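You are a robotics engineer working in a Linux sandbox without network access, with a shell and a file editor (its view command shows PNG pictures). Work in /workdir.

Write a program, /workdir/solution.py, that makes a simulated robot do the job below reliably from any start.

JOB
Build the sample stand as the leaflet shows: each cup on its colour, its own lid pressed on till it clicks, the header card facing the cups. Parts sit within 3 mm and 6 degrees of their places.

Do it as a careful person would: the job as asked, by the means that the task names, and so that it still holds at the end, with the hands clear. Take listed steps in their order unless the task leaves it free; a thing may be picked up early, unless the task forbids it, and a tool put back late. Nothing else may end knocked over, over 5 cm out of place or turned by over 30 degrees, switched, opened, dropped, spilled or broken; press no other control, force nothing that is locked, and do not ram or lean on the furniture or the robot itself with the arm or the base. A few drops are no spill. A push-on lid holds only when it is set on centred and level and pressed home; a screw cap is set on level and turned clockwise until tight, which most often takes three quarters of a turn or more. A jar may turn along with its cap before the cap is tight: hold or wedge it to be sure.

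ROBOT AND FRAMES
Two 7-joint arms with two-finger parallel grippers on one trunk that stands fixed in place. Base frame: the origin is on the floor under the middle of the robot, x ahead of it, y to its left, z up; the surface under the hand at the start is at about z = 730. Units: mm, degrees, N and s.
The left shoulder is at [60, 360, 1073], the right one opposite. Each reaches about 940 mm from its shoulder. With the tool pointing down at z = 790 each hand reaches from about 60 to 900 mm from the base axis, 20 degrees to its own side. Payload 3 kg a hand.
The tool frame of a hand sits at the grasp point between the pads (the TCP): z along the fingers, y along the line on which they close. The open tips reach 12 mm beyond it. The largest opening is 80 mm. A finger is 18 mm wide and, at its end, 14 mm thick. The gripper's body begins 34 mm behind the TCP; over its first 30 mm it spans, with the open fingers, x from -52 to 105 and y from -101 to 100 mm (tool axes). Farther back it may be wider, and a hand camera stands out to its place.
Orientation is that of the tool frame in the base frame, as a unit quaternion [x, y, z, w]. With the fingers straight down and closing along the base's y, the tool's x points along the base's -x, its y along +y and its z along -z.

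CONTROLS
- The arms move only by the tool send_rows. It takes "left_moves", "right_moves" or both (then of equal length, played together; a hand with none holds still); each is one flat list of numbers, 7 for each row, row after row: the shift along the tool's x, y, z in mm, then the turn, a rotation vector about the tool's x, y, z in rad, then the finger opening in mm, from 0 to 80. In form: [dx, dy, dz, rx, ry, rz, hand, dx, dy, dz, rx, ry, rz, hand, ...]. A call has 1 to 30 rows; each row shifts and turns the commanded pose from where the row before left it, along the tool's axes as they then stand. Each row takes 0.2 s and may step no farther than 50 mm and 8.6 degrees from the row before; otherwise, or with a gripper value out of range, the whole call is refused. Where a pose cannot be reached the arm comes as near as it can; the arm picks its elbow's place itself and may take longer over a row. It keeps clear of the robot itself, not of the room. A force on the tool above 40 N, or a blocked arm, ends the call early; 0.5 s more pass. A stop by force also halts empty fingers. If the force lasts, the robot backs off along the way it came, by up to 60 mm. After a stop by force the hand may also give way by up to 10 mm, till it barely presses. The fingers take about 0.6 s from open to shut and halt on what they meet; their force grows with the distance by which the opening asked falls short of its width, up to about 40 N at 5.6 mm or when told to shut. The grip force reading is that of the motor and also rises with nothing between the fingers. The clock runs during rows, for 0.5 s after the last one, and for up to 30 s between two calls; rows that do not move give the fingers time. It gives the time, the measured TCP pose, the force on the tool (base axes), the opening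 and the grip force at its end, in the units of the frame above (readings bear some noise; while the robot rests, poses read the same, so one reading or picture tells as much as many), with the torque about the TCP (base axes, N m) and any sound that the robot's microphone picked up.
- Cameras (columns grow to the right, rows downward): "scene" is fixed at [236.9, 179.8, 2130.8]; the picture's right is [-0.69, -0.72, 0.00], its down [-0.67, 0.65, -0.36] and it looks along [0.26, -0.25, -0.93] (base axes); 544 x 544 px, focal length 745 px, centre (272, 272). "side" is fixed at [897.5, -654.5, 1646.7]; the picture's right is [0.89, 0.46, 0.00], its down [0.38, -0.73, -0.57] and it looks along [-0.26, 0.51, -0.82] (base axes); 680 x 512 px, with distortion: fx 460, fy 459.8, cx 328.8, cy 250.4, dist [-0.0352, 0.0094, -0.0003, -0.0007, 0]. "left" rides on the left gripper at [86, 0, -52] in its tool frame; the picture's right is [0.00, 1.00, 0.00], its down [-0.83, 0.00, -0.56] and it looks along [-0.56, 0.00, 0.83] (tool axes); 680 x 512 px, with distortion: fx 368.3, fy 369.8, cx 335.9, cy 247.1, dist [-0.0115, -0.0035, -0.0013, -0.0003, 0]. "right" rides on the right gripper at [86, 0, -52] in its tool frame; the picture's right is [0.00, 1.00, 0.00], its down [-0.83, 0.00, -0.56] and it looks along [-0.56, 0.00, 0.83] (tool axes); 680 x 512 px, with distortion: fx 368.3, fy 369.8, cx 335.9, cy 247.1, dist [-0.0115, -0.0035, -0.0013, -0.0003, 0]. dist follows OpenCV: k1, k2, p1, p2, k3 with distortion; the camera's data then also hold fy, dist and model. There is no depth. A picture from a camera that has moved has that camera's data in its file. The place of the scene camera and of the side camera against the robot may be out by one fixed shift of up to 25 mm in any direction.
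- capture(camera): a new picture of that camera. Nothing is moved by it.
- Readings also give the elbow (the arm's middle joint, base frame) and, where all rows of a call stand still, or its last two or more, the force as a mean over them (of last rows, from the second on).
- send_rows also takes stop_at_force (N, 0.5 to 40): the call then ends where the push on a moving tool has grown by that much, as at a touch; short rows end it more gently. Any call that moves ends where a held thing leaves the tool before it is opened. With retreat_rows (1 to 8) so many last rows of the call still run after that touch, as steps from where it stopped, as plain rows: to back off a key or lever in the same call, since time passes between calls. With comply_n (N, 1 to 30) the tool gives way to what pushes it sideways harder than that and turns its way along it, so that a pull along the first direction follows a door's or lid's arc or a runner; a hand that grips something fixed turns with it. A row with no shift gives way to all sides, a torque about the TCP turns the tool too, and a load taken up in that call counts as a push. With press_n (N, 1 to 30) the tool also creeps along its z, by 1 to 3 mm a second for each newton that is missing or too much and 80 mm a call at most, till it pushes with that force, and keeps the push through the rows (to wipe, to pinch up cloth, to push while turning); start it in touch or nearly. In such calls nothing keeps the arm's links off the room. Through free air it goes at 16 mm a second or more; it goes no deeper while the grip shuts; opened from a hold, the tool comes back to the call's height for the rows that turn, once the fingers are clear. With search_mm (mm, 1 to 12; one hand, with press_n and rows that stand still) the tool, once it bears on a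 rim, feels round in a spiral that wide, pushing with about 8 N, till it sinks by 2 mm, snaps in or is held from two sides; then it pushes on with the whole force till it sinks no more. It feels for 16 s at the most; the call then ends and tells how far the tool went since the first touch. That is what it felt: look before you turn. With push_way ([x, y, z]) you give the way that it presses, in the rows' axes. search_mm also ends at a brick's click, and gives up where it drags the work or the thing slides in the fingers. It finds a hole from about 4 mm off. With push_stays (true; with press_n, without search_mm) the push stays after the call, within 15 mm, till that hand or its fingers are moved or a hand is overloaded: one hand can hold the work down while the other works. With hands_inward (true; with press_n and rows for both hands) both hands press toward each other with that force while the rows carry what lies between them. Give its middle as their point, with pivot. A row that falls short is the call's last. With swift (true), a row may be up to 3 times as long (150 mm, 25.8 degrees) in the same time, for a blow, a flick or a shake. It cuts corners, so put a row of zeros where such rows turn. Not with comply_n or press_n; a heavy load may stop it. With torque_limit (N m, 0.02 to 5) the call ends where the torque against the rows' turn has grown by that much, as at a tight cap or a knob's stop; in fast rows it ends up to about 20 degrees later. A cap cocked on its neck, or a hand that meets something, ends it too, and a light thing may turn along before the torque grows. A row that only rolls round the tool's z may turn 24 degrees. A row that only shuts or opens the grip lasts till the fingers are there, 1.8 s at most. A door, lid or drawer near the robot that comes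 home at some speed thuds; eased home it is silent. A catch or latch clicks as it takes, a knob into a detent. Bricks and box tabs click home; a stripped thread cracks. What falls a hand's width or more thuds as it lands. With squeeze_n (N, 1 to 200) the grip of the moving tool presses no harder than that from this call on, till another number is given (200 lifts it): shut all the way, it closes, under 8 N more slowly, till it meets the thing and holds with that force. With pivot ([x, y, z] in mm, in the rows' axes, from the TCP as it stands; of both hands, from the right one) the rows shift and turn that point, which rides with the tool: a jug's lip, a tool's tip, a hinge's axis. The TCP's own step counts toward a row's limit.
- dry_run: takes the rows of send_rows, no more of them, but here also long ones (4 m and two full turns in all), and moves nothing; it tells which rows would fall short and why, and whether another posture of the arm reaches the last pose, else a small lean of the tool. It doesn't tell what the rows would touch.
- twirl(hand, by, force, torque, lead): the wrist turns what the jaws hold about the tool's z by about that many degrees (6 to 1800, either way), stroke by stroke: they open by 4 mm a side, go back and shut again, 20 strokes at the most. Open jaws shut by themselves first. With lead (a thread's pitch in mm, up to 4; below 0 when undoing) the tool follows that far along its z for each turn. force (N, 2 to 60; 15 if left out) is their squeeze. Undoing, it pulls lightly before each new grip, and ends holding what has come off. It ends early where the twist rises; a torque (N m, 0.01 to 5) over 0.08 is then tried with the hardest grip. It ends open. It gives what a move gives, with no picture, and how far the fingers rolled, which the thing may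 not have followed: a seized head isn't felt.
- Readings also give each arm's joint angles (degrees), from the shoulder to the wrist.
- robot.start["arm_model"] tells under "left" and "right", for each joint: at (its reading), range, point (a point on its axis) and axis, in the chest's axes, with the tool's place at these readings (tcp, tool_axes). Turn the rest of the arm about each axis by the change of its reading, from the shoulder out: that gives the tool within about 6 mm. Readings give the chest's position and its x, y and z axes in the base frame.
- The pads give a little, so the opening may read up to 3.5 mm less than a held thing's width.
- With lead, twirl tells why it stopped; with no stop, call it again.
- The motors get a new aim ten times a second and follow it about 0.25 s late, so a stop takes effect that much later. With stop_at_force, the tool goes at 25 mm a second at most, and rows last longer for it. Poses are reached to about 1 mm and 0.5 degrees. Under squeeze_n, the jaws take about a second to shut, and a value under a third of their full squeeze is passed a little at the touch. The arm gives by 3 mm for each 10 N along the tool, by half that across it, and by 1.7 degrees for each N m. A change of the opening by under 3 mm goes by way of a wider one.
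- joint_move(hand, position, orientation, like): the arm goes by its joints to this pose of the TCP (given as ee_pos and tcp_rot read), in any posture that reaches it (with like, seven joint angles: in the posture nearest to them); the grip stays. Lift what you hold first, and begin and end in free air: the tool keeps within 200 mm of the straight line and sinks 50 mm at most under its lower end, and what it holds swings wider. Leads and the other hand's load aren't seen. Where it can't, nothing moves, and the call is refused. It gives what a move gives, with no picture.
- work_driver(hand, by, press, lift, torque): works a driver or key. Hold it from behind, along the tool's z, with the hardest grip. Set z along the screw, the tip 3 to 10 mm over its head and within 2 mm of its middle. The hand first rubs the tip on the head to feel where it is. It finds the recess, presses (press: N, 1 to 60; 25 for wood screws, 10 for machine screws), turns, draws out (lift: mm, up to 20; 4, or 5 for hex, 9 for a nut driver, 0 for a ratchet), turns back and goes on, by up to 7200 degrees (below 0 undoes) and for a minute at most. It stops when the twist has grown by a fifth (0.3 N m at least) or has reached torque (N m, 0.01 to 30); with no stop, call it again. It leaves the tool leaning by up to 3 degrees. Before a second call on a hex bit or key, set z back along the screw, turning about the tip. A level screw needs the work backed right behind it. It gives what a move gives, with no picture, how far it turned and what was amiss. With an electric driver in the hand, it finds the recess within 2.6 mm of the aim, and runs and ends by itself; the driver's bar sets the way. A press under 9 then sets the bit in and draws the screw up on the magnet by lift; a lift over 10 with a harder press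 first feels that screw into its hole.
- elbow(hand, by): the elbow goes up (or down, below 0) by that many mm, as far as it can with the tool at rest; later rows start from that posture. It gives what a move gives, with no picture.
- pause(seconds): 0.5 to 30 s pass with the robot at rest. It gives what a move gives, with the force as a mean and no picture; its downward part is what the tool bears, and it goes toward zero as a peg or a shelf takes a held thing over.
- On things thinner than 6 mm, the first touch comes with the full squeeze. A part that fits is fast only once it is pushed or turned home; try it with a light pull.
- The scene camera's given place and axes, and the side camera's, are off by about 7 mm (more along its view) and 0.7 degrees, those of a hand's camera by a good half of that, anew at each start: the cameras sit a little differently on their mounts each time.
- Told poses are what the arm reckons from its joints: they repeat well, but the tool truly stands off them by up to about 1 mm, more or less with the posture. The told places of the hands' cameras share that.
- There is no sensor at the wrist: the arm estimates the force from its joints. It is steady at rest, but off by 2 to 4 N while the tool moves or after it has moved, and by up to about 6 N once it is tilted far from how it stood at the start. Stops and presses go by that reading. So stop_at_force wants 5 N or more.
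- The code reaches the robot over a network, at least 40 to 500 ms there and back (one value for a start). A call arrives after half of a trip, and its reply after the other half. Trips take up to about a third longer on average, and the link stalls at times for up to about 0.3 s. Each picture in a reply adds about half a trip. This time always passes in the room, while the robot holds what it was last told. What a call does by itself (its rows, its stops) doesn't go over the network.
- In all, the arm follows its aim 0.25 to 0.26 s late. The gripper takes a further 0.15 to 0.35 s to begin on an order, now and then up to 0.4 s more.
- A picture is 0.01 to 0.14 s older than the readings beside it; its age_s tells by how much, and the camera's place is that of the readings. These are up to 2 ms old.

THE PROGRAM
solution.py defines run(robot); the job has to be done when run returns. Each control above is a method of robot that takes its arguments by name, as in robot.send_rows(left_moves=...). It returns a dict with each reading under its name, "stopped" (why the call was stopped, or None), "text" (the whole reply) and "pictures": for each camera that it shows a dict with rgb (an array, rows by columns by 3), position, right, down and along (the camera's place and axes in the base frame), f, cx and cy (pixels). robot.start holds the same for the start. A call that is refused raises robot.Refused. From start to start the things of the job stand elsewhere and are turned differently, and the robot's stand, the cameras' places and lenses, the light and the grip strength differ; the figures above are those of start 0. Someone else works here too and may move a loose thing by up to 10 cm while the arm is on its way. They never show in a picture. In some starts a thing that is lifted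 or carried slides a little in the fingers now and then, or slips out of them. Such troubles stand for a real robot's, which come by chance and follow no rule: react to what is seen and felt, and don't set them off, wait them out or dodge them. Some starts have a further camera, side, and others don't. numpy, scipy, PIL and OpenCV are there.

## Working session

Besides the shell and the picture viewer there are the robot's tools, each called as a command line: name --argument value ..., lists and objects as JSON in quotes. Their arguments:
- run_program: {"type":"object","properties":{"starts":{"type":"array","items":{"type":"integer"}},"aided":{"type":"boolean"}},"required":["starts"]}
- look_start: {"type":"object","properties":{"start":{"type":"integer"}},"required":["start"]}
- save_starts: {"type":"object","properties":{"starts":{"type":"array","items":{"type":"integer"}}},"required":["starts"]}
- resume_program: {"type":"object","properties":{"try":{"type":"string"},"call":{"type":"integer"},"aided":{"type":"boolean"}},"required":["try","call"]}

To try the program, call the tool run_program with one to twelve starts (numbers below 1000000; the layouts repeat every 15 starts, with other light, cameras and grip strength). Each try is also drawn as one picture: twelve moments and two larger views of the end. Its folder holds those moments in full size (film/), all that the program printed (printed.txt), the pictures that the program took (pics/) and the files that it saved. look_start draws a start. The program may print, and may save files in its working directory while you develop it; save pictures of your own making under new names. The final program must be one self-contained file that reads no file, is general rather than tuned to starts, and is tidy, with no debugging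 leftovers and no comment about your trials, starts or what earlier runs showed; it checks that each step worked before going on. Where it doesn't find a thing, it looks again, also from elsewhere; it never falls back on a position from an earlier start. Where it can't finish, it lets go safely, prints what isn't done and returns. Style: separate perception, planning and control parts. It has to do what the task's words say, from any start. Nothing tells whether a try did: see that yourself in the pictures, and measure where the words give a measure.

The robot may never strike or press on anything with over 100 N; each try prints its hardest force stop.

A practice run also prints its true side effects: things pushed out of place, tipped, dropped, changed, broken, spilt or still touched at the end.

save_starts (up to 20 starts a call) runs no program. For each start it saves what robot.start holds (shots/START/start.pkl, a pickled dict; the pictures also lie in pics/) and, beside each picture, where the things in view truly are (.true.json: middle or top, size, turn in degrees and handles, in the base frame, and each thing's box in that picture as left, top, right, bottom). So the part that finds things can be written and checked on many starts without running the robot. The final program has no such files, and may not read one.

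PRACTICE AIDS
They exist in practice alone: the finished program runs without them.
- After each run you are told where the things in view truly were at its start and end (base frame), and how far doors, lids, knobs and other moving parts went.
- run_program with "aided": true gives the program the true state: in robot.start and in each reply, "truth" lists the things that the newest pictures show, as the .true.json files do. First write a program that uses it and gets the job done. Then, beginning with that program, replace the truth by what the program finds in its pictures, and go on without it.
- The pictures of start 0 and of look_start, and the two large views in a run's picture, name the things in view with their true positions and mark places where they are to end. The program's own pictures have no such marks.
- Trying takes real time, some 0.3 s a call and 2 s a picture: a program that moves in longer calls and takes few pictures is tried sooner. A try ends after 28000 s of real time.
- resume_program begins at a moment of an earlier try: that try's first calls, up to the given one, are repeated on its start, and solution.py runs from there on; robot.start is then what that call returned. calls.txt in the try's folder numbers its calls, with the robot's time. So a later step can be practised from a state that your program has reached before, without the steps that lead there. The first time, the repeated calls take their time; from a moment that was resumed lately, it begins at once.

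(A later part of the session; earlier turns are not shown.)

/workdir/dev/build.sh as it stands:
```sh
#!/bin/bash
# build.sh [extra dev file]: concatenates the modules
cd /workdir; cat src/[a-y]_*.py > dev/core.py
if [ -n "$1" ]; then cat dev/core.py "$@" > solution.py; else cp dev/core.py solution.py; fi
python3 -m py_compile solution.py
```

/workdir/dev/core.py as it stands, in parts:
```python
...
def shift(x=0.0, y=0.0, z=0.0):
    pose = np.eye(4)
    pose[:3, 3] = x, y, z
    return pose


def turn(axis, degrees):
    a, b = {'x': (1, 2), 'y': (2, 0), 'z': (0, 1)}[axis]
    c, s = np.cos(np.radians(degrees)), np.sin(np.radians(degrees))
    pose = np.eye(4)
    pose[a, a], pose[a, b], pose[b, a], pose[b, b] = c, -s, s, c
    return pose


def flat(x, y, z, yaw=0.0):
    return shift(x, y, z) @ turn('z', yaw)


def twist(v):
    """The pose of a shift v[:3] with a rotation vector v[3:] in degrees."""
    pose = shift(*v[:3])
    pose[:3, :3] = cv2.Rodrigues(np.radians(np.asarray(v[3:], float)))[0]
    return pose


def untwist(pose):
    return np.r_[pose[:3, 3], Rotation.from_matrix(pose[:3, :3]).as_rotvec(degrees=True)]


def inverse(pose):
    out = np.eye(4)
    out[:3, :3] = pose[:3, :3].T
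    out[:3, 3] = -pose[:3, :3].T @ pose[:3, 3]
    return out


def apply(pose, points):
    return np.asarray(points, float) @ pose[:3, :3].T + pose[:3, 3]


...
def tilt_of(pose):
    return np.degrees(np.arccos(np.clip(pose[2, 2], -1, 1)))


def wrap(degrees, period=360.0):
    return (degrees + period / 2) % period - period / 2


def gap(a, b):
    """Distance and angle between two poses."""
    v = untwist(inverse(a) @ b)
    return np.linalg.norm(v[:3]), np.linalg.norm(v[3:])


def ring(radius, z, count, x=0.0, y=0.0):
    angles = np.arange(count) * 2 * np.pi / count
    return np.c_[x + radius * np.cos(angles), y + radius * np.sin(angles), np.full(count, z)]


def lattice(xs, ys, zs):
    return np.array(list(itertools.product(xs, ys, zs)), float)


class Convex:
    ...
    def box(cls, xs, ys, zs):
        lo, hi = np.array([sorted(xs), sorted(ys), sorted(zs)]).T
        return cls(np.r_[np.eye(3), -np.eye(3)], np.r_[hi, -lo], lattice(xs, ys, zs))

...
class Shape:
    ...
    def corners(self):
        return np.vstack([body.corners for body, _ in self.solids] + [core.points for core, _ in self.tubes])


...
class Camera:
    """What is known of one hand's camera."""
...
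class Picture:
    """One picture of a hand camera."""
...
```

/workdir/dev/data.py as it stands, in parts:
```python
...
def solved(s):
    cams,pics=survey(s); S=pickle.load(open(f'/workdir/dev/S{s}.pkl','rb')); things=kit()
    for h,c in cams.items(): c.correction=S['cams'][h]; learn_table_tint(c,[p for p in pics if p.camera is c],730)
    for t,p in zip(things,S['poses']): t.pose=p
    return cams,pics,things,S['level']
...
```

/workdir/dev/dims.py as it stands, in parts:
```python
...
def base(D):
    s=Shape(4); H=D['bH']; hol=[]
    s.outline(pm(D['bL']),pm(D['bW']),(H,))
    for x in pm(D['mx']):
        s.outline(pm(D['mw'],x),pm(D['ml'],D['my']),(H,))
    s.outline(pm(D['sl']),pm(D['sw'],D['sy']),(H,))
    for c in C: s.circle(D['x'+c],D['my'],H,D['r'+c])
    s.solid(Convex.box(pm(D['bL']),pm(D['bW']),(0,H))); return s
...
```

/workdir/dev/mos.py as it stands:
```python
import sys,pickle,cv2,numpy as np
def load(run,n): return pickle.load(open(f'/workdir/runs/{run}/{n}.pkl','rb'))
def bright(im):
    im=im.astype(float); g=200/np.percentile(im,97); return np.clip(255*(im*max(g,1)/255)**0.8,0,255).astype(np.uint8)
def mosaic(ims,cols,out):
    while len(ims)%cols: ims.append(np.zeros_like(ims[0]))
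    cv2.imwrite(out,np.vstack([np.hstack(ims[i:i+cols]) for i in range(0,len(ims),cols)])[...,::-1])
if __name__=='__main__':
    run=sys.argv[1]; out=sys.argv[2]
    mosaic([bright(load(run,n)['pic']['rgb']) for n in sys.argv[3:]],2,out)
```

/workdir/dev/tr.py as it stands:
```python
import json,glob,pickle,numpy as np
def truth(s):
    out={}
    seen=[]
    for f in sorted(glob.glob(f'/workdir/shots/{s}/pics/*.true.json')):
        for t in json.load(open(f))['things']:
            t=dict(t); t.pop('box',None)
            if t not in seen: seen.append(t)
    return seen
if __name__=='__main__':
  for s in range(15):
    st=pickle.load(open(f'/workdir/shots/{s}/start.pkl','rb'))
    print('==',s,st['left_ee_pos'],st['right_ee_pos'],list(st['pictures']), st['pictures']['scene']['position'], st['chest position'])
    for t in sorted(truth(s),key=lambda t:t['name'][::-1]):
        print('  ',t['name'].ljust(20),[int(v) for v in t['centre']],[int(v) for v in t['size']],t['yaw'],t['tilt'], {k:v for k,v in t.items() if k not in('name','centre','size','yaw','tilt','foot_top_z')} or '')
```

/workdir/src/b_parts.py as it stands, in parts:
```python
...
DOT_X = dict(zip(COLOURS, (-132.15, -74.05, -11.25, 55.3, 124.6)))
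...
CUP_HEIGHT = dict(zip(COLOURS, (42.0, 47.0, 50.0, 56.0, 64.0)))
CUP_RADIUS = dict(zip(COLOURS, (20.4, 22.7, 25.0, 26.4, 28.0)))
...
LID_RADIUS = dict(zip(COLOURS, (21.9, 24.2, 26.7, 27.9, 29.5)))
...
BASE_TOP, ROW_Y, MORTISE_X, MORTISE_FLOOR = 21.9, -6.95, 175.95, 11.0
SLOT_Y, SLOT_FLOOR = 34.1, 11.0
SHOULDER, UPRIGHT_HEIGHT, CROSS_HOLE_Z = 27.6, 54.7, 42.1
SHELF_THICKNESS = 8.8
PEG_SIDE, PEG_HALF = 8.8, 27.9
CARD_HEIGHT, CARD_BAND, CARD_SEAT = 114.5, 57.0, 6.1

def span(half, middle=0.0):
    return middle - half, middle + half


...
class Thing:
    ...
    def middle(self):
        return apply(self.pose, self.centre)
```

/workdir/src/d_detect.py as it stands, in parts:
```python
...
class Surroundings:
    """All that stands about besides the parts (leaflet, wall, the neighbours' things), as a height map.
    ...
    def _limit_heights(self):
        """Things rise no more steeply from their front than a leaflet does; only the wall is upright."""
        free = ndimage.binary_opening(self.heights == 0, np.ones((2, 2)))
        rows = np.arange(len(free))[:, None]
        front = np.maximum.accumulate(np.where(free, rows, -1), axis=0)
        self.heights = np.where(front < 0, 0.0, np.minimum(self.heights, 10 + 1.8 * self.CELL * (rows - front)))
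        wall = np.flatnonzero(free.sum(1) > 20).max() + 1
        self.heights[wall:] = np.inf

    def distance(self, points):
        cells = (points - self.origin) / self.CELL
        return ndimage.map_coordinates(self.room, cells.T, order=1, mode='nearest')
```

View /workdir/dev/a.png

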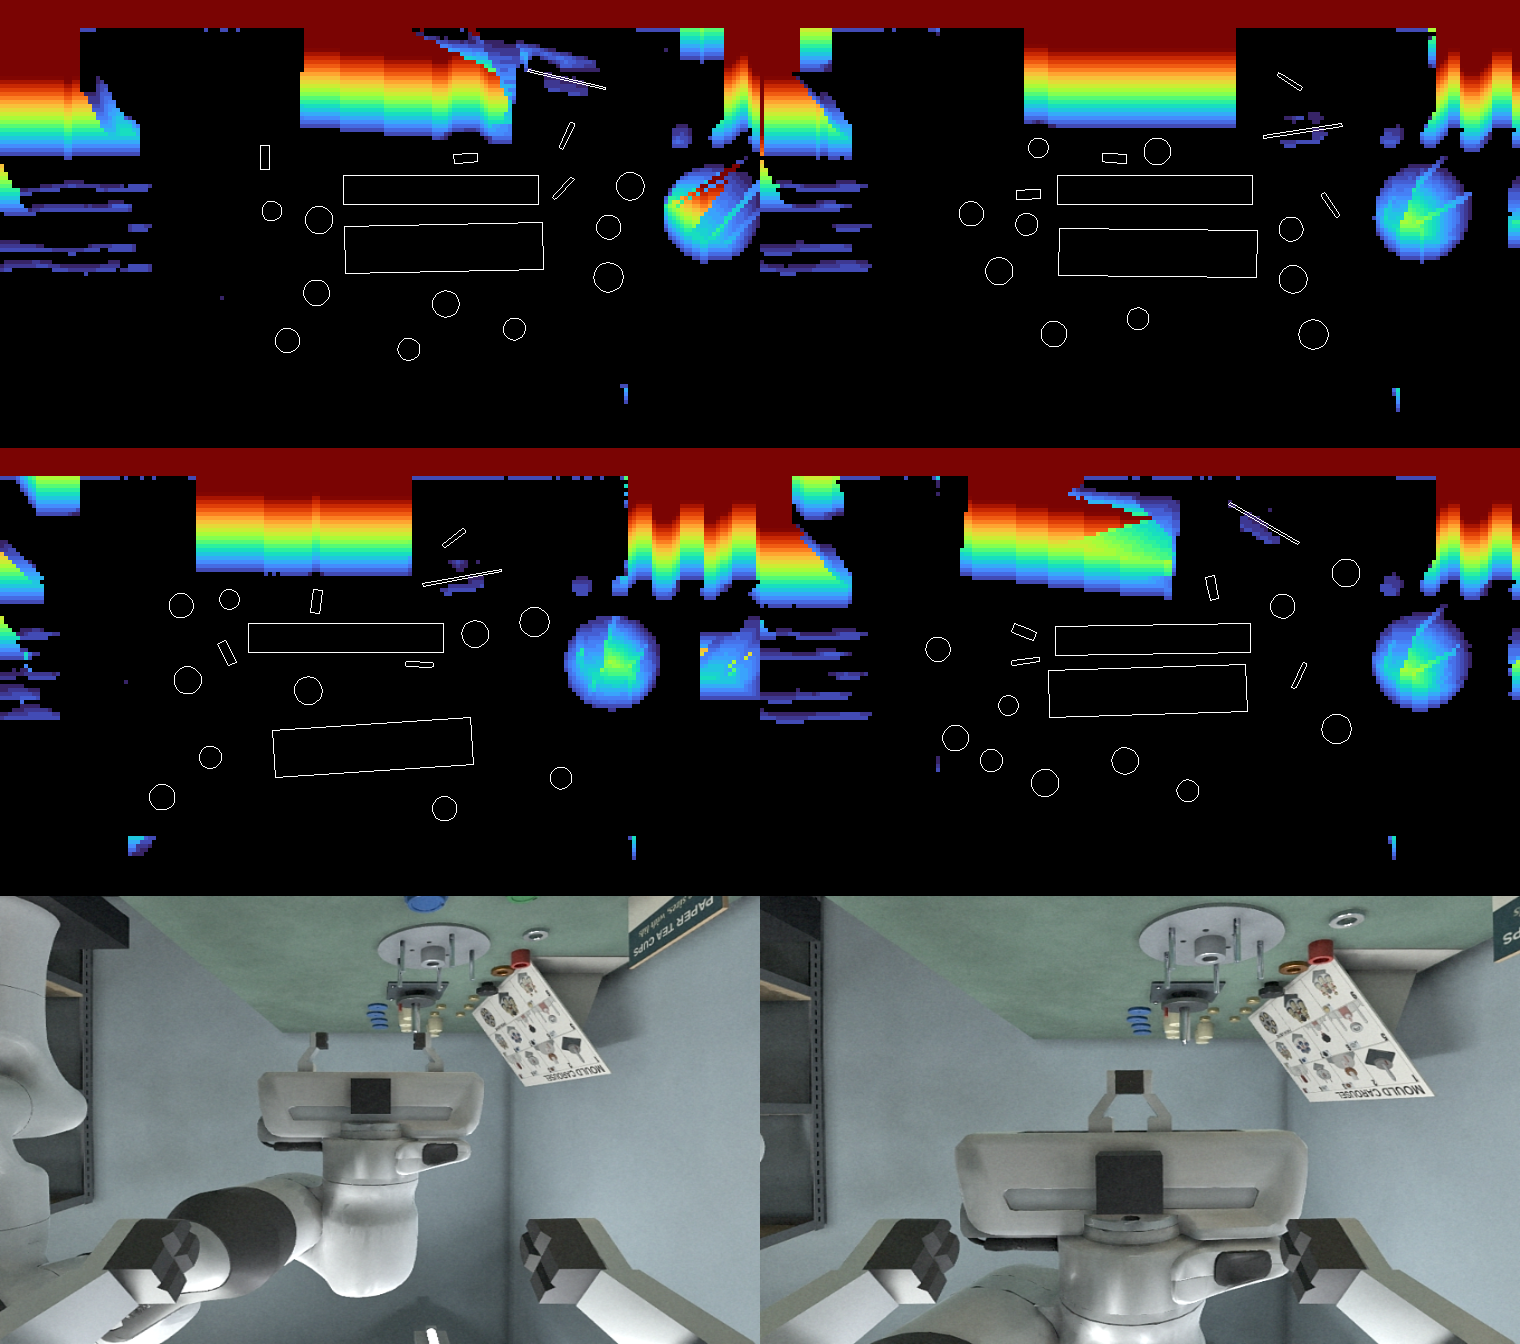

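```bash
cd /workdir; python3 - <<'E'
p='src/d_detect.py'; s=open(p).read()
s=s.replace('''        wall = np.flatnonzero(free.sum(1) > 20).max() + 1
''','''        for row, ahead in zip(self.heights[1:], self.heights):
            row[:] = np.maximum(row, np.where(ahead > 50, ahead + 1.8 * self.CELL, 0))
        wall = np.flatnonzero(free.sum(1) > 20).max()
''')
open(p,'w').write(s)
E
cat > src/e_plan.py <<'E'


# ======================================================================================
# Planning: grips, reach, clearance and routes
# ======================================================================================

SIDES = {'left': 1, 'right': -1}
DOWN = turn('y', 180)
ARM_LENGTH, WRIST_BEHIND, WRIST_OFFSET = 719.0, 207.0, 88.0
ROLL_MIDDLE, ROLL_RANGE = -45.0, 164.0
FINGER_TIP, FINGER_HALF = 12.0, 9.0


def shoulder(side):
    return np.array([60.0, 360.0 * SIDES[side], 1073.0])


def wrist(side, tool):
    """Where the wrist joint is, and the way from the tool's axis to it."""
    axis = tool[:3, 2]
    behind = tool[:3, 3] - WRIST_BEHIND * axis
    way = shoulder(side) - behind
    way -= (way @ axis) * axis
    way /= np.linalg.norm(way)
    return behind + WRIST_OFFSET * way, way


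def reach_margin(side, tool):
    return ARM_LENGTH - np.linalg.norm(wrist(side, tool)[0] - shoulder(side))


def roll(side, tool):
    """The last joint's turn from the middle of its range, counted about the vertical."""
    x, y, _ = wrist(side, tool)[1] @ tool[:3, :3]
    return wrap(np.degrees(np.arctan2(y, x)) - SIDES[side] * ROLL_MIDDLE)


def heading(side, tool):
    """The tool's yaw, unwrapped the way the wrist has to turn."""
    x, y, _ = tool[:3, 3] - shoulder(side)
    return np.degrees(np.arctan2(y, x)) + roll(side, tool) + SIDES[side] * ROLL_MIDDLE


def swing(side, start, goal):
    """Poses along the straight line to the goal that turn the wrist the way in which it is free."""
    yaw = heading(side, goal) - heading(side, start)
    rest = untwist(inverse(turn('z', yaw) @ start) @ goal)[3:]
    count = int(max(abs(yaw) / 50, gap(start, goal)[0] / 150)) + 1
    poses = []
    for share in np.arange(1, count + 1) / count:
        pose = turn('z', share * yaw) @ start @ twist([0, 0, 0, *(share * rest)])
        pose[:3, 3] = start[:3, 3] + share * (goal - start)[:3, 3]
        poses.append(pose)
    return poses


def route(side, start, goal, height):
    """Up to a height, across, and down to the goal."""
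    up, over = (shift(z=max(0.0, height - pose[2, 3])) @ pose for pose in (start, goal))
    return [up, *swing(side, up, over), goal]


def surface(xs, ys, zs, step):
    """Points on the surface of a box."""
    points = lattice(*(np.linspace(lo, hi, int(np.ceil(abs(hi - lo) / step)) + 1) for lo, hi in (xs, ys, zs)))
    return points[((points == points.min(0)) | (points == points.max(0))).any(1)]


HAND_POINTS = np.vstack([surface(span(24), span(101), (-46, -34), 12), surface(span(31), span(101), (-100, -56), 15),
                         surface((-52, -25), span(17), (-80, -40), 14), surface((68, 105), span(14), (-75, -35), 14),
                         surface(span(50), span(101), (-145, -115), 30), lattice((42, 55), [0], (-58, -72)),
                         *(ring(52, z, 16) for z in range(-250, -99, 25))])
BALL = np.vstack([ring(np.cos(a), np.sin(a), 12) for a in np.radians([-75, -45, -15, 15])])


def finger_points(opening):
    tip = surface(span(FINGER_HALF), (0, 14), (-5, FINGER_TIP), 4.7)
    shank = np.vstack([surface(span(10), (y - 10, y), (z, z), 5) for y, z in ((17, -10), (20, -15), (23.5, -20), (27, -26))])
    finger = np.r_[tip, shank] + [0, opening / 2, 0]
    return np.r_[finger, finger * [1, -1, 1]]


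@dataclass
class Grip:
    """The tool's pose in a part's frame. A rough grip serves only to bring the part nearer."""
    tool: np.ndarray
    width: float
    cost: float = 0.0
    rough: bool = False


def from_above(x, y, floor, yaw, lean=0.0):
    """A tool pose over a point with the fingertips down to a floor, leaning about the closing axis."""
    sin, cos = np.sin(np.radians(lean)), np.cos(np.radians(lean))
    height = floor + FINGER_TIP * cos + FINGER_HALF * abs(sin)
    return flat(x, y, height, yaw) @ DOWN @ turn('y', lean) @ shift(np.tan(np.radians(lean)) * -min(height - floor, 8))


def grips(thing):
    """The ways to hold a part, leaving out those that its symmetries give."""
    if thing.kind == 'upright':
        return [Grip(flat(0, 0, height, yaw) @ DOWN @ turn('y', lean), width, cost + abs(lean) / 6)
                for yaw, height, width, cost in ((90, 39, 17.6, 0), (0, 44, 21.7, 1.5)) for lean in (0, 10, -10, 20, -20)]
    if thing.kind == 'shelf':
        return [Grip(from_above(-4, 0, 0.7, yaw), 57.8) for yaw in (0, 180)]
    if thing.kind == 'peg':
        found = [Grip(from_above(0, -21.5, 0.7, yaw), PEG_SIDE, cost) for yaw, cost in ((-90, 0), (90, 2))]
        for lean in (0, 10, -10, 20, -20, 30, -30, 40, -40):
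            found += [Grip(from_above(0, y, 0.7, yaw, lean), width, abs(lean) / 8 + cost, True)
                      for y, yaw, width, cost in ((0, 90, PEG_SIDE, 0), (18, 90, PEG_SIDE, 1), (-18, 90, PEG_SIDE, 1),
                                                  (0, 0, 2 * PEG_HALF, 3))]
        return found
    if thing.kind == 'cup':
        height = max(SHELF_TOP - BASE_TOP + FINGER_TIP + 2.5, CUP_HEIGHT[thing.colour] - 4)
        return [Grip(flat(0, 0, height + abs(lean) / 8) @ DOWN @ turn('y', lean), 2 * CUP_RADIUS[thing.colour],
                     abs(lean) / 5, abs(lean) > 10) for lean in (0, 8, -8, 18, -18)]
    if thing.kind == 'lid':
        return [Grip(from_above(0, 0, 0.7, 0, lean), 2 * LID_RADIUS[thing.colour], abs(lean) / 5, lean != 0)
                for lean in (0, 8, -8, 15, -15, 24, -24)]
    return [Grip(flat(x, 0, CARD_HEIGHT - 10, yaw) @ DOWN @ turn('y', lean), 5.0, abs(x) / 30 + abs(lean) / 8)
            for x in (0, 35, -35, 65, -65) for yaw in (0, 180) for lean in (0, 15, -15, 30, -30)]


def symmetries(thing):
    return [turn('z', yaw) for yaw in range(0, 360, thing.shape.period or 15)]


@dataclass
class Plan:
    side: str
    thing: Thing
    grip: Grip
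    pick: np.ndarray
    opening: float
    target: np.ndarray
    cost: float

    @property
    def place(self):
        return self.target @ self.grip.tool


class Planner:
    """Chooses arm, grip and wrist turn so that a part can be taken and set down without touching anything."""

    def __init__(self, things, surroundings, level):
        self.things, self.surroundings, self.level = things, surroundings, level

    def room(self, points, ignore=()):
        """How far the points are from the parts and the surroundings."""
        least = self.surroundings.distance(points).min()
        for thing in self.things:
            if thing.pose is not None and thing not in ignore:
                near = points[np.linalg.norm(points - thing.middle, axis=1) < thing.radius + 25]
                if len(near):
                    least = min(least, thing.shape.distance(apply(inverse(thing.pose), near)).min())
        return min(least, 25.0)

    def clearance(self, side, tool, opening, thing, ignore=()):
        """The least room round the hand while it comes straight down to a pose at which it holds the thing."""
        rise = lattice([0], [0], (0, 14, 28, 45, 70))[:, None]
        joint = wrist(side, tool)[0]
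        forearm = (shoulder(side) + [0, 0, 150] - joint) / 730
        body = np.vstack([apply(tool, HAND_POINTS), *(joint + 62 * BALL + length * forearm for length in (0, 60, 120))])
        fingers = apply(tool, finger_points(opening))
        return min(self.room((fingers + rise).reshape(-1, 3), [thing, *ignore]),
                   self.room((body + rise[::2]).reshape(-1, 3), [thing, *ignore]) - 4, body[:, 2].min() - self.level - 4)

    def cost(self, side, tool, opening, thing, ignore=()):
        """How awkward a pose is; infinite where it can't be taken."""
        margin, spare = reach_margin(side, tool), ROLL_RANGE - abs(roll(side, tool))
        if margin < 1.5 or spare < 8:
            return np.inf
        room = self.clearance(side, tool, opening, thing, ignore)
        if room < 1.0:
            return np.inf
        return (max(0, 35 - margin) ** 2 / 300 + max(0, 40 - spare) ** 2 / 250 + max(0, 16 - room) ** 2 / 30
                + max(0, -SIDES[side] * tool[1, 3]) / 200)

    def picks(self, thing, side, grip):
        """(cost, tool pose, opening) for each way to take the part with this grip."""
        found = []
        for symmetry in symmetries(thing):
            for play, extra in ((15, 0), (6, 2)):
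                tool, opening = thing.pose @ symmetry @ grip.tool, min(80, grip.width + play)
                found.append((extra + self.cost(side, tool, opening, thing), tool, opening))
                if found[-1][0] < 2:
                    break
        return sorted((entry for entry in found if np.isfinite(entry[0])), key=lambda entry: entry[0])

    def plans(self, thing, targets, ignore=(), rough=False, sides=SIDES):
        """The plans that bring a part to one of the (pose, cost) targets, the cheapest first."""
        found = []
        for grip in sorted(grips(thing), key=lambda grip: grip.cost):
            if (grip.rough and not rough) or grip.cost > min((plan.cost for plan in found), default=np.inf) + 1:
                continue
            for side in sides:
                picks = self.picks(thing, side, grip)
                places = [(extra + self.cost(side, pose @ grip.tool, grip.width + 8, thing, ignore), pose)
                          for pose, extra in targets if picks]
                pairs = [Plan(side, thing, grip, pick, opening, pose, grip.cost + first + second
                              + abs(heading(side, pick) - heading(side, pose @ grip.tool)) / 300)
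                         for first, pick, opening in picks for second, pose in places if np.isfinite(second)]
                found += sorted(pairs, key=lambda plan: plan.cost)[:3]
        return sorted(found, key=lambda plan: plan.cost)

    def free_spots(self, thing):
        """Places on the table with room round the part that both arms reach, the roomiest first."""
        spots = lattice(range(380, 740, 24), range(-288, 289, 24), [self.level + 8])
        room = self.surroundings.distance(spots)
        for other in self.things:
            if other is not thing and other.pose is not None:
                height = other.middle[2] - self.level
                room = np.minimum(room, other.shape.distance(apply(inverse(other.pose), spots + [0, 0, height - 8])) - height / 2)
        margins = np.array([min(reach_margin(side, shift(*spot) @ DOWN) for side in SIDES) for spot in spots])
        merit = np.minimum(room, thing.radius + 55) + np.minimum(margins, 40)
        order = [i for i in np.argsort(-merit) if room[i] > thing.radius + 8 and margins[i] > 5]
        kept = []
        for spot in spots[order]:
            if all(np.linalg.norm(spot - other) > 60 for other in kept):
                kept.append(spot)
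        return [shift(x, y, self.level) for x, y, _ in kept]

    def relays(self, thing, targets, ignore=()):
        """Plans that set the part down where a second plan can take it to its target."""
        here = thing.pose
        for spot in self.free_spots(thing)[:6]:
            stops = []
            for yaw in range(0, thing.shape.period or 1, 45):
                thing.pose = spot @ turn('z', yaw)
                onward = self.plans(thing, targets, ignore)
                if onward:
                    stops += [(thing.pose @ symmetry, onward[0].cost) for symmetry in symmetries(thing)]
            thing.pose = here
            found = self.plans(thing, stops, rough=True) if stops else []
            if found:
                return found
        return []
E
cat > src/f_control.py <<'E'


# ======================================================================================
# Control: one arm's moves, grip and camera
# ======================================================================================

class Trouble(Exception):
    """A step went wrong in a way that another try may mend."""


class Link:
    """The robot and its newest readings."""

    def __init__(self, robot):
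        self.robot, self.readings = robot, robot.start

    def call(self, control, **arguments):
        reply = getattr(self.robot, control)(**arguments)
        if 'left_ee_pos' in reply:
            self.readings = reply
        return reply


def rows_through(start, poses, step, angle=8.0):
    """Row steps (mm and rad, along the tool's axes) that lead in straight lines through the poses."""
    rows = []
    for goal in poses:
        change = untwist(inverse(start) @ goal)
        count = int(max(np.linalg.norm(change[:3]) / step, np.linalg.norm(change[3:]) / angle)) + 1
        for index in range(count):
            turned = twist([0, 0, 0, *(change[3:] * index / count)])
            rows.append([*(change[:3] / count @ turned[:3, :3]), *np.radians(change[3:] / count)])
        start = goal
    return rows


class Arm:
    def __init__(self, link, side):
        self.link, self.side = link, side
        self.camera = Camera()
        self.opening = 80.0
        self.exact = None

    def read(self, name):
        return self.link.readings[f'{self.side}_{name}']

    @property
    def pose(self):
        """The tool's pose; a picture taken since the last move tells its turn more finely than the readings."""
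        if self.exact is not None:
            return self.exact
        pose = shift(*self.read('ee_pos'))
        pose[:3, :3] = Rotation.from_quat(self.read('tcp_rot')).as_matrix()
        return pose

    @property
    def width(self):
        return self.read('width')

    @property
    def force(self):
        return np.array(self.read('ft_force'))

    def moves(self, rows):
        return {f'{self.side}_moves': [float(value) for row in rows for value in (*row, self.opening)]}

    def send(self, rows, **options):
        """Plays the rows. Returns the last reply."""
        self.exact = None
        for first in range(0, len(rows), 30):
            reply = self.link.call('send_rows', **self.moves(rows[first:first + 30]), **options)
            if reply['stopped']:
                break
        return reply

    def still(self, count=1, **options):
        return self.send([[0.0] * 6] * count, **options)

    def reaches(self, poses):
        rows = rows_through(self.pose, poses, 400, 70)
        return 'every row is in reach' in self.link.call('dry_run', **self.moves(rows[:30]))['text']

    def move(self, *poses, step=45.0):
        """Moves through free air."""
        stopped = self.send(rows_through(self.pose, poses, step))['stopped']
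        if stopped:
            raise Trouble(f'the {self.side} arm was stopped: {stopped}')

    def feel(self, pose, force=6.0, step=4.0):
        """Moves slowly to a pose or till it touches. Returns how far short it stopped."""
        way = pose[:3, 3] - self.pose[:3, 3]
        self.send(rows_through(self.pose, [pose], step, 2.0), stop_at_force=force)
        return (pose - self.pose)[:3, 3] @ way / max(np.linalg.norm(way), 1e-6)

    def settle(self, goal, back, point=(0, 0, 0), tolerance=0.25, tries=5):
        """Brings a point that rides with the tool (in its axes) to its place at the goal. The joints stick a
        little, so the goal is approached from the same side each time. Returns the error across that way."""
        way = np.array(back) / np.linalg.norm(back)
        for attempt in range(tries + 1):
            error = apply(goal, point) - apply(self.pose, point)
            across = np.linalg.norm(error - (error @ way) * way)
            if attempt == tries or (across < tolerance and abs(error @ way) < 1.0 and gap(goal, self.pose)[1] < 0.5):
                return across
            self.move(shift(*back) @ goal, goal, step=20.0)

    def shut(self, force):
        self.opening = 0.0
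        self.still(2, squeeze_n=force)
        return self.width

    def open(self, opening):
        self.opening = float(min(opening, 80))
        self.still(2)

    def look(self):
        data = self.link.call('capture', camera=self.side)['pictures'][self.side]
        picture = Picture(data, self.camera, self.pose, self.width) if self.exact is None else \
            Picture(data, self.camera, self.exact, self.width)
        self.exact = picture.tool
        return picture
E
python3 - <<'E'
p='/workdir/src/b_parts.py'; s=open(p).read()
s=s.replace("SHELF_THICKNESS = 8.8\n","SHELF_THICKNESS = 8.8\nSHELF_TOP = MORTISE_FLOOR + SHOULDER + SHELF_THICKNESS\n")
open(p,'w').write(s)
E
dev/build.sh; cd dev; cat > t6.py <<'E'
from data import *
import time,sys
def seats(th,k):
    if th.kind=='upright': return flat(MORTISE_X*(1 if k%2 else -1),ROW_Y,MORTISE_FLOOR)
    if th.kind=='shelf': return flat(0,ROW_Y,MORTISE_FLOOR+SHOULDER)
    if th.kind=='peg': return flat(MORTISE_X*(1 if k%2 else -1),ROW_Y,MORTISE_FLOOR+CROSS_HOLE_Z-4.4)
    if th.kind=='cup': return flat(DOT_X[th.colour],ROW_Y,BASE_TOP)
    if th.kind=='lid': return flat(DOT_X[th.colour],ROW_Y,BASE_TOP+CUP_HEIGHT[th.colour]-4)
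    return flat(0,SLOT_Y,SLOT_FLOOR)
for s in eval(sys.argv[1]):
    cams,pics,things,level=solved(s); S=Surroundings(pics,things,level); P=Planner(things,S,level); base=things[0]; print('\n==',s,end=' ')
    for k in [8,9,1,15,16,3,4,5,6,7,10,11,12,13,14,2]:
        th=things[k]; t=time.time(); seat=base.pose@seats(th,k); T=[(seat@y,0) for y in symmetries(th)]
        ign=[things[1]] if th.kind=='peg' else [things[k-7]] if th.kind=='lid' else []
        pl=P.plans(th,T,ign); tag=''
        if not pl: pl=P.relays(th,T,ign); tag='RELAY'
        if pl: p=pl[0]; print(th.colour[:3]+th.kind[:3],tag,p.side[0],f'c{p.cost:.1f}',f'lean{180-tilt_of(p.pick):.0f}' if tilt_of(p.pick)<179 else '',f'{time.time()-t:.0f}s' if time.time()-t>2 else '',end='| ')
        else: print(th,'NONE',f'{time.time()-t:.0f}s',end='| ')
        th.pose=seat
E
(python3 t6.py '[0,1,2,3,4]' > o1.txt &  python3 t6.py '[6,7,10,11,14]' > o2.txt; wait); cat o1.txt o2.txt | tr -s ' '
```

```text
== 0 upr r c2.0 | upr RELAY l c0.4 | she r c1.2 | peg r c7.2 | peg r c13.6 | yelcup l c6.1 | grecup r c3.7 | redcup l c2.5 | blucup r c0.7 | blacup r c0.6 | yellid r c0.3 | green lid NONE 11s| redlid r c0.2 | blue lid NONE 10s| black lid NONE 9s| card NONE 8s| 
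== 1 upr l c0.1 | upr l c0.6 | shelf NONE 0s| peg NONE 5s| peg RELAY r c20.5 lean20 | yelcup l c6.1 | grecup l c3.7 | redcup l c3.7 lean8 | blucup l c0.1 | blacup l c0.3 | yellid l c0.4 | green lid NONE 3s| redlid r c0.4 | blulid r c0.1 | blalid r c5.3 | car r c0.4 | 
== 2 upr l c0.1 | upr l c2.4 | she l c3.5 | peg r c6.9 | peg l c12.4 | yelcup l c6.1 | green cup NONE 9s| redcup l c4.1 lean8 | blucup l c0.1 | black cup NONE 4s| yellow lid NONE 9s| grelid r c0.7 | redlid r c0.4 | blulid r c0.1 | blalid r c0.0 | car r c0.4 | 
== 3 upr l c0.7 | upr l c1.4 | she r c0.7 | peg r c7.5 | peg r c7.0 | yelcup l c10.3 lean8 | grecup l c4.0 | redcup l c2.7 | blucup l c0.1 | blacup l c0.0 | yellid r c0.3 | grelid RELAY r c8.1 lean15 | redlid RELAY r c6.9 lean15 | blulid r c0.2 | blalid r c0.3 | car r c4.3 lean15 | 
== 4 upr l c1.7 | upr l c2.0 | she r c0.0 | peg NONE 2s| peg NONE 2s| yelcup l c13.7 lean8 | grecup l c3.7 | redcup l c5.5 lean8 | blucup l c0.5 | blacup l c0.8 | yellid r c0.7 | grelid r c0.6 | redlid r c0.0 | blulid r c3.9 | blalid r c0.0 | car r c0.1 | 
== 6 upr l c1.8 | upr l c3.8 | she r c6.3 | peg RELAY r c10.1 | peg NONE 2s| yelcup l c6.1 | grecup l c3.7 | redcup l c2.0 | blucup l c0.6 | blacup l c0.8 | yellid l c0.4 | grelid r c0.2 | redlid RELAY r c2.0 lean8 | blulid r c0.0 | blalid r c0.0 | car r c0.0 | 
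== 7 upr l c2.6 | upr l c0.0 | shelf NONE 0s| peg l c7.7 | peg NONE 2s| yelcup l c6.8 | grecup l c4.0 | redcup l c7.8 | blue cup NONE 7s| blacup l c0.6 | yellid r c0.3 | grelid r c0.1 | redlid r c0.1 | blulid l c0.1 | blalid r c3.0 | car r c3.5 | 
== 10 upr r c1.8 | upr l c1.8 | shelf NONE 0s| peg l c8.7 | peg r c11.6 | yelcup l c6.6 | grecup l c3.9 | redcup l c1.9 | blucup l c1.8 lean8 | blacup l c0.0 | yellid r c0.3 | grelid r c0.2 | redlid r c5.7 | blulid r c0.6 | blalid r c0.8 | card NONE 4s| 
== 11 upr l c2.3 | upr l c1.9 | she l c0.7 | peg RELAY l c13.6 lean10 | peg NONE 3s| yelcup l c6.4 | grecup l c3.7 | redcup l c1.9 | blucup l c0.1 | blacup l c0.0 | yellid r c0.3 | grelid r c0.0 | redlid RELAY r c8.1 lean15 | blulid r c0.5 | blalid r c0.8 | car r c1.6 | 
== 14 upr l c0.2 | upr r c2.2 lean10 | shelf NONE 0s| peg l c15.6 | peg r c7.7 | yelcup l c6.1 | grecup l c3.7 | redcup l c1.9 | blucup l c0.5 | blacup l c0.7 | yellid l c0.8 | grelid r c0.3 | redlid l c0.1 | blulid r c8.5 | blalid r c0.1 | car r c11.7 lean30 | 
```

```bash
cd /workdir/dev; cat > t7.py <<'E'
from data import *
import time,sys
from t6s import seats
def why(P,side,tool,opening,thing):
    rise = lattice([0], [0], (0, 14, 28, 45, 70))[:, None]; out=[]
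    for nm,pts in (('body',apply(tool,HAND_POINTS)),('fing',apply(tool,finger_points(opening)))):
        pts=(pts+rise).reshape(-1,3); d=P.surroundings.distance(pts); out.append((d.min(),nm,'surr',pts[d.argmin()].round()))
        for t in P.things:
            if t is not thing: d=t.shape.distance(apply(inverse(t.pose),pts)); out.append((d.min(),nm,str(t),pts[d.argmin()].round()))
    return min(out,key=lambda o:o[0])
order=[8,9,1,15,16,3,4,5,6,7,10,11,12,13,14,2]; ims=[]
for s,ks in ((0,[11,13,14]),(1,[1,15,11]),(2,[4,7,10]),(7,[1,6]),(10,[1,2]),(14,[1])):
    cams,pics,things,level=solved(s); S=Surroundings(pics,things,level); P=Planner(things,S,level); base=things[0]
    H=S.heights; im=cv2.applyColorMap(np.clip(H*255/300,0,255).astype(np.uint8),cv2.COLORMAP_TURBO)[...,::-1]; im[H==0]=0
    im=cv2.resize(im,None,fx=4,fy=4,interpolation=cv2.INTER_NEAREST)
    for th in things:
        c=apply(th.pose,th.shape.corners()); u=np.c_[(c[:,1]+764)/8*4,(c[:,0]-196)/8*4].astype(np.int32); cv2.polylines(im,[cv2.convexHull(u)],True,(255,255,255),1)
    ims.append(im[::-1,::-1])
    for k in order:
        th=things[k]
        if k in ks:
            R=[]
            for g in grips(th)[:9]:
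                for y in symmetries(th):
                    for side in SIDES:
                        T=th.pose@y@g.tool
                        if reach_margin(side,T)>1.5: R.append((P.clearance(side,T,g.width+6,th),side,T,g.width+6))
            R.sort(key=lambda r:-r[0]); print(s,th,th.pose[:2,3].round(),len(R),*([round(R[0][0],1),R[0][1],round(roll(R[0][1],R[0][2])),why(P,*R[0][1:],th)] if R else []))
        th.pose=base.pose@seats(th,k)
mosaic(ims,2,'a.png')
E
sed -n '1,9p' t6.py > t6s.py; python3 t7.py
```

```text
0 green lid [ 637. -461.] 168 -1.4 right -140 (np.float64(2.6245180867709905), 'body', 'surr', array([ 654., -489.,  801.]))
0 blue lid [ 720. -504.] 168 -7.0 right -123 (np.float64(-3.5806929003567807), 'fing', 'surr', array([ 765., -496.,  792.]))
0 black lid [ 537. -461.] 168 -1.2 right -140 (np.float64(2.8341370052619363), 'body', 'surr', array([ 521., -489.,  815.]))
1 shelf [685. 112.] 4 0.8 left -25 (np.float64(0.8000463304439123), 'fing', 'base', array([637., 112., 752.]))
1 peg [ 699. -128.] 18 -4.7 right 164 (np.float64(-0.6998610473103106), 'body', 'shelf', array([603., -84., 776.]))
1 green lid [ 885. -328.] 30 -8.0 right 82 (np.float64(-4.000000000000001), 'body', 'surr', array([ 937., -399.,  818.]))
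2 green cup [678. 476.] 120 -6.5 left -47 (np.float64(-2.4824478374673618), 'body', 'surr', array([678., 494., 886.]))
2 black cup [852. 413.] 76 0.6 left 119 (np.float64(4.5834800526552195), 'body', 'surr', array([931., 319., 927.]))
2 yellow lid [ 757. -310.] 168 -3.7 right -137 (np.float64(0.29573706886465345), 'body', 'card', array([ 799., -289.,  798.]))
7 shelf [712.  65.] 4 21.0 left -21 (np.float64(31.743104912319204), 'body', 'surr', array([813.,  93., 776.]))
7 blue cup [393. 432.] 120 -4.7 left 138 (np.float64(-0.7473427993124916), 'body', 'surr', array([377., 469., 866.]))
10 shelf [662.  22.] 4 20.8 left -16 (np.float64(24.80000765309851), 'body', 'base', array([561.,  50., 776.]))
10 card [ 869. -230.] 0
14 shelf [709. -30.] 4 -2.1 left -14 (np.float64(1.87628607109583), 'body', 'surr', array([810., -49., 777.]))
```

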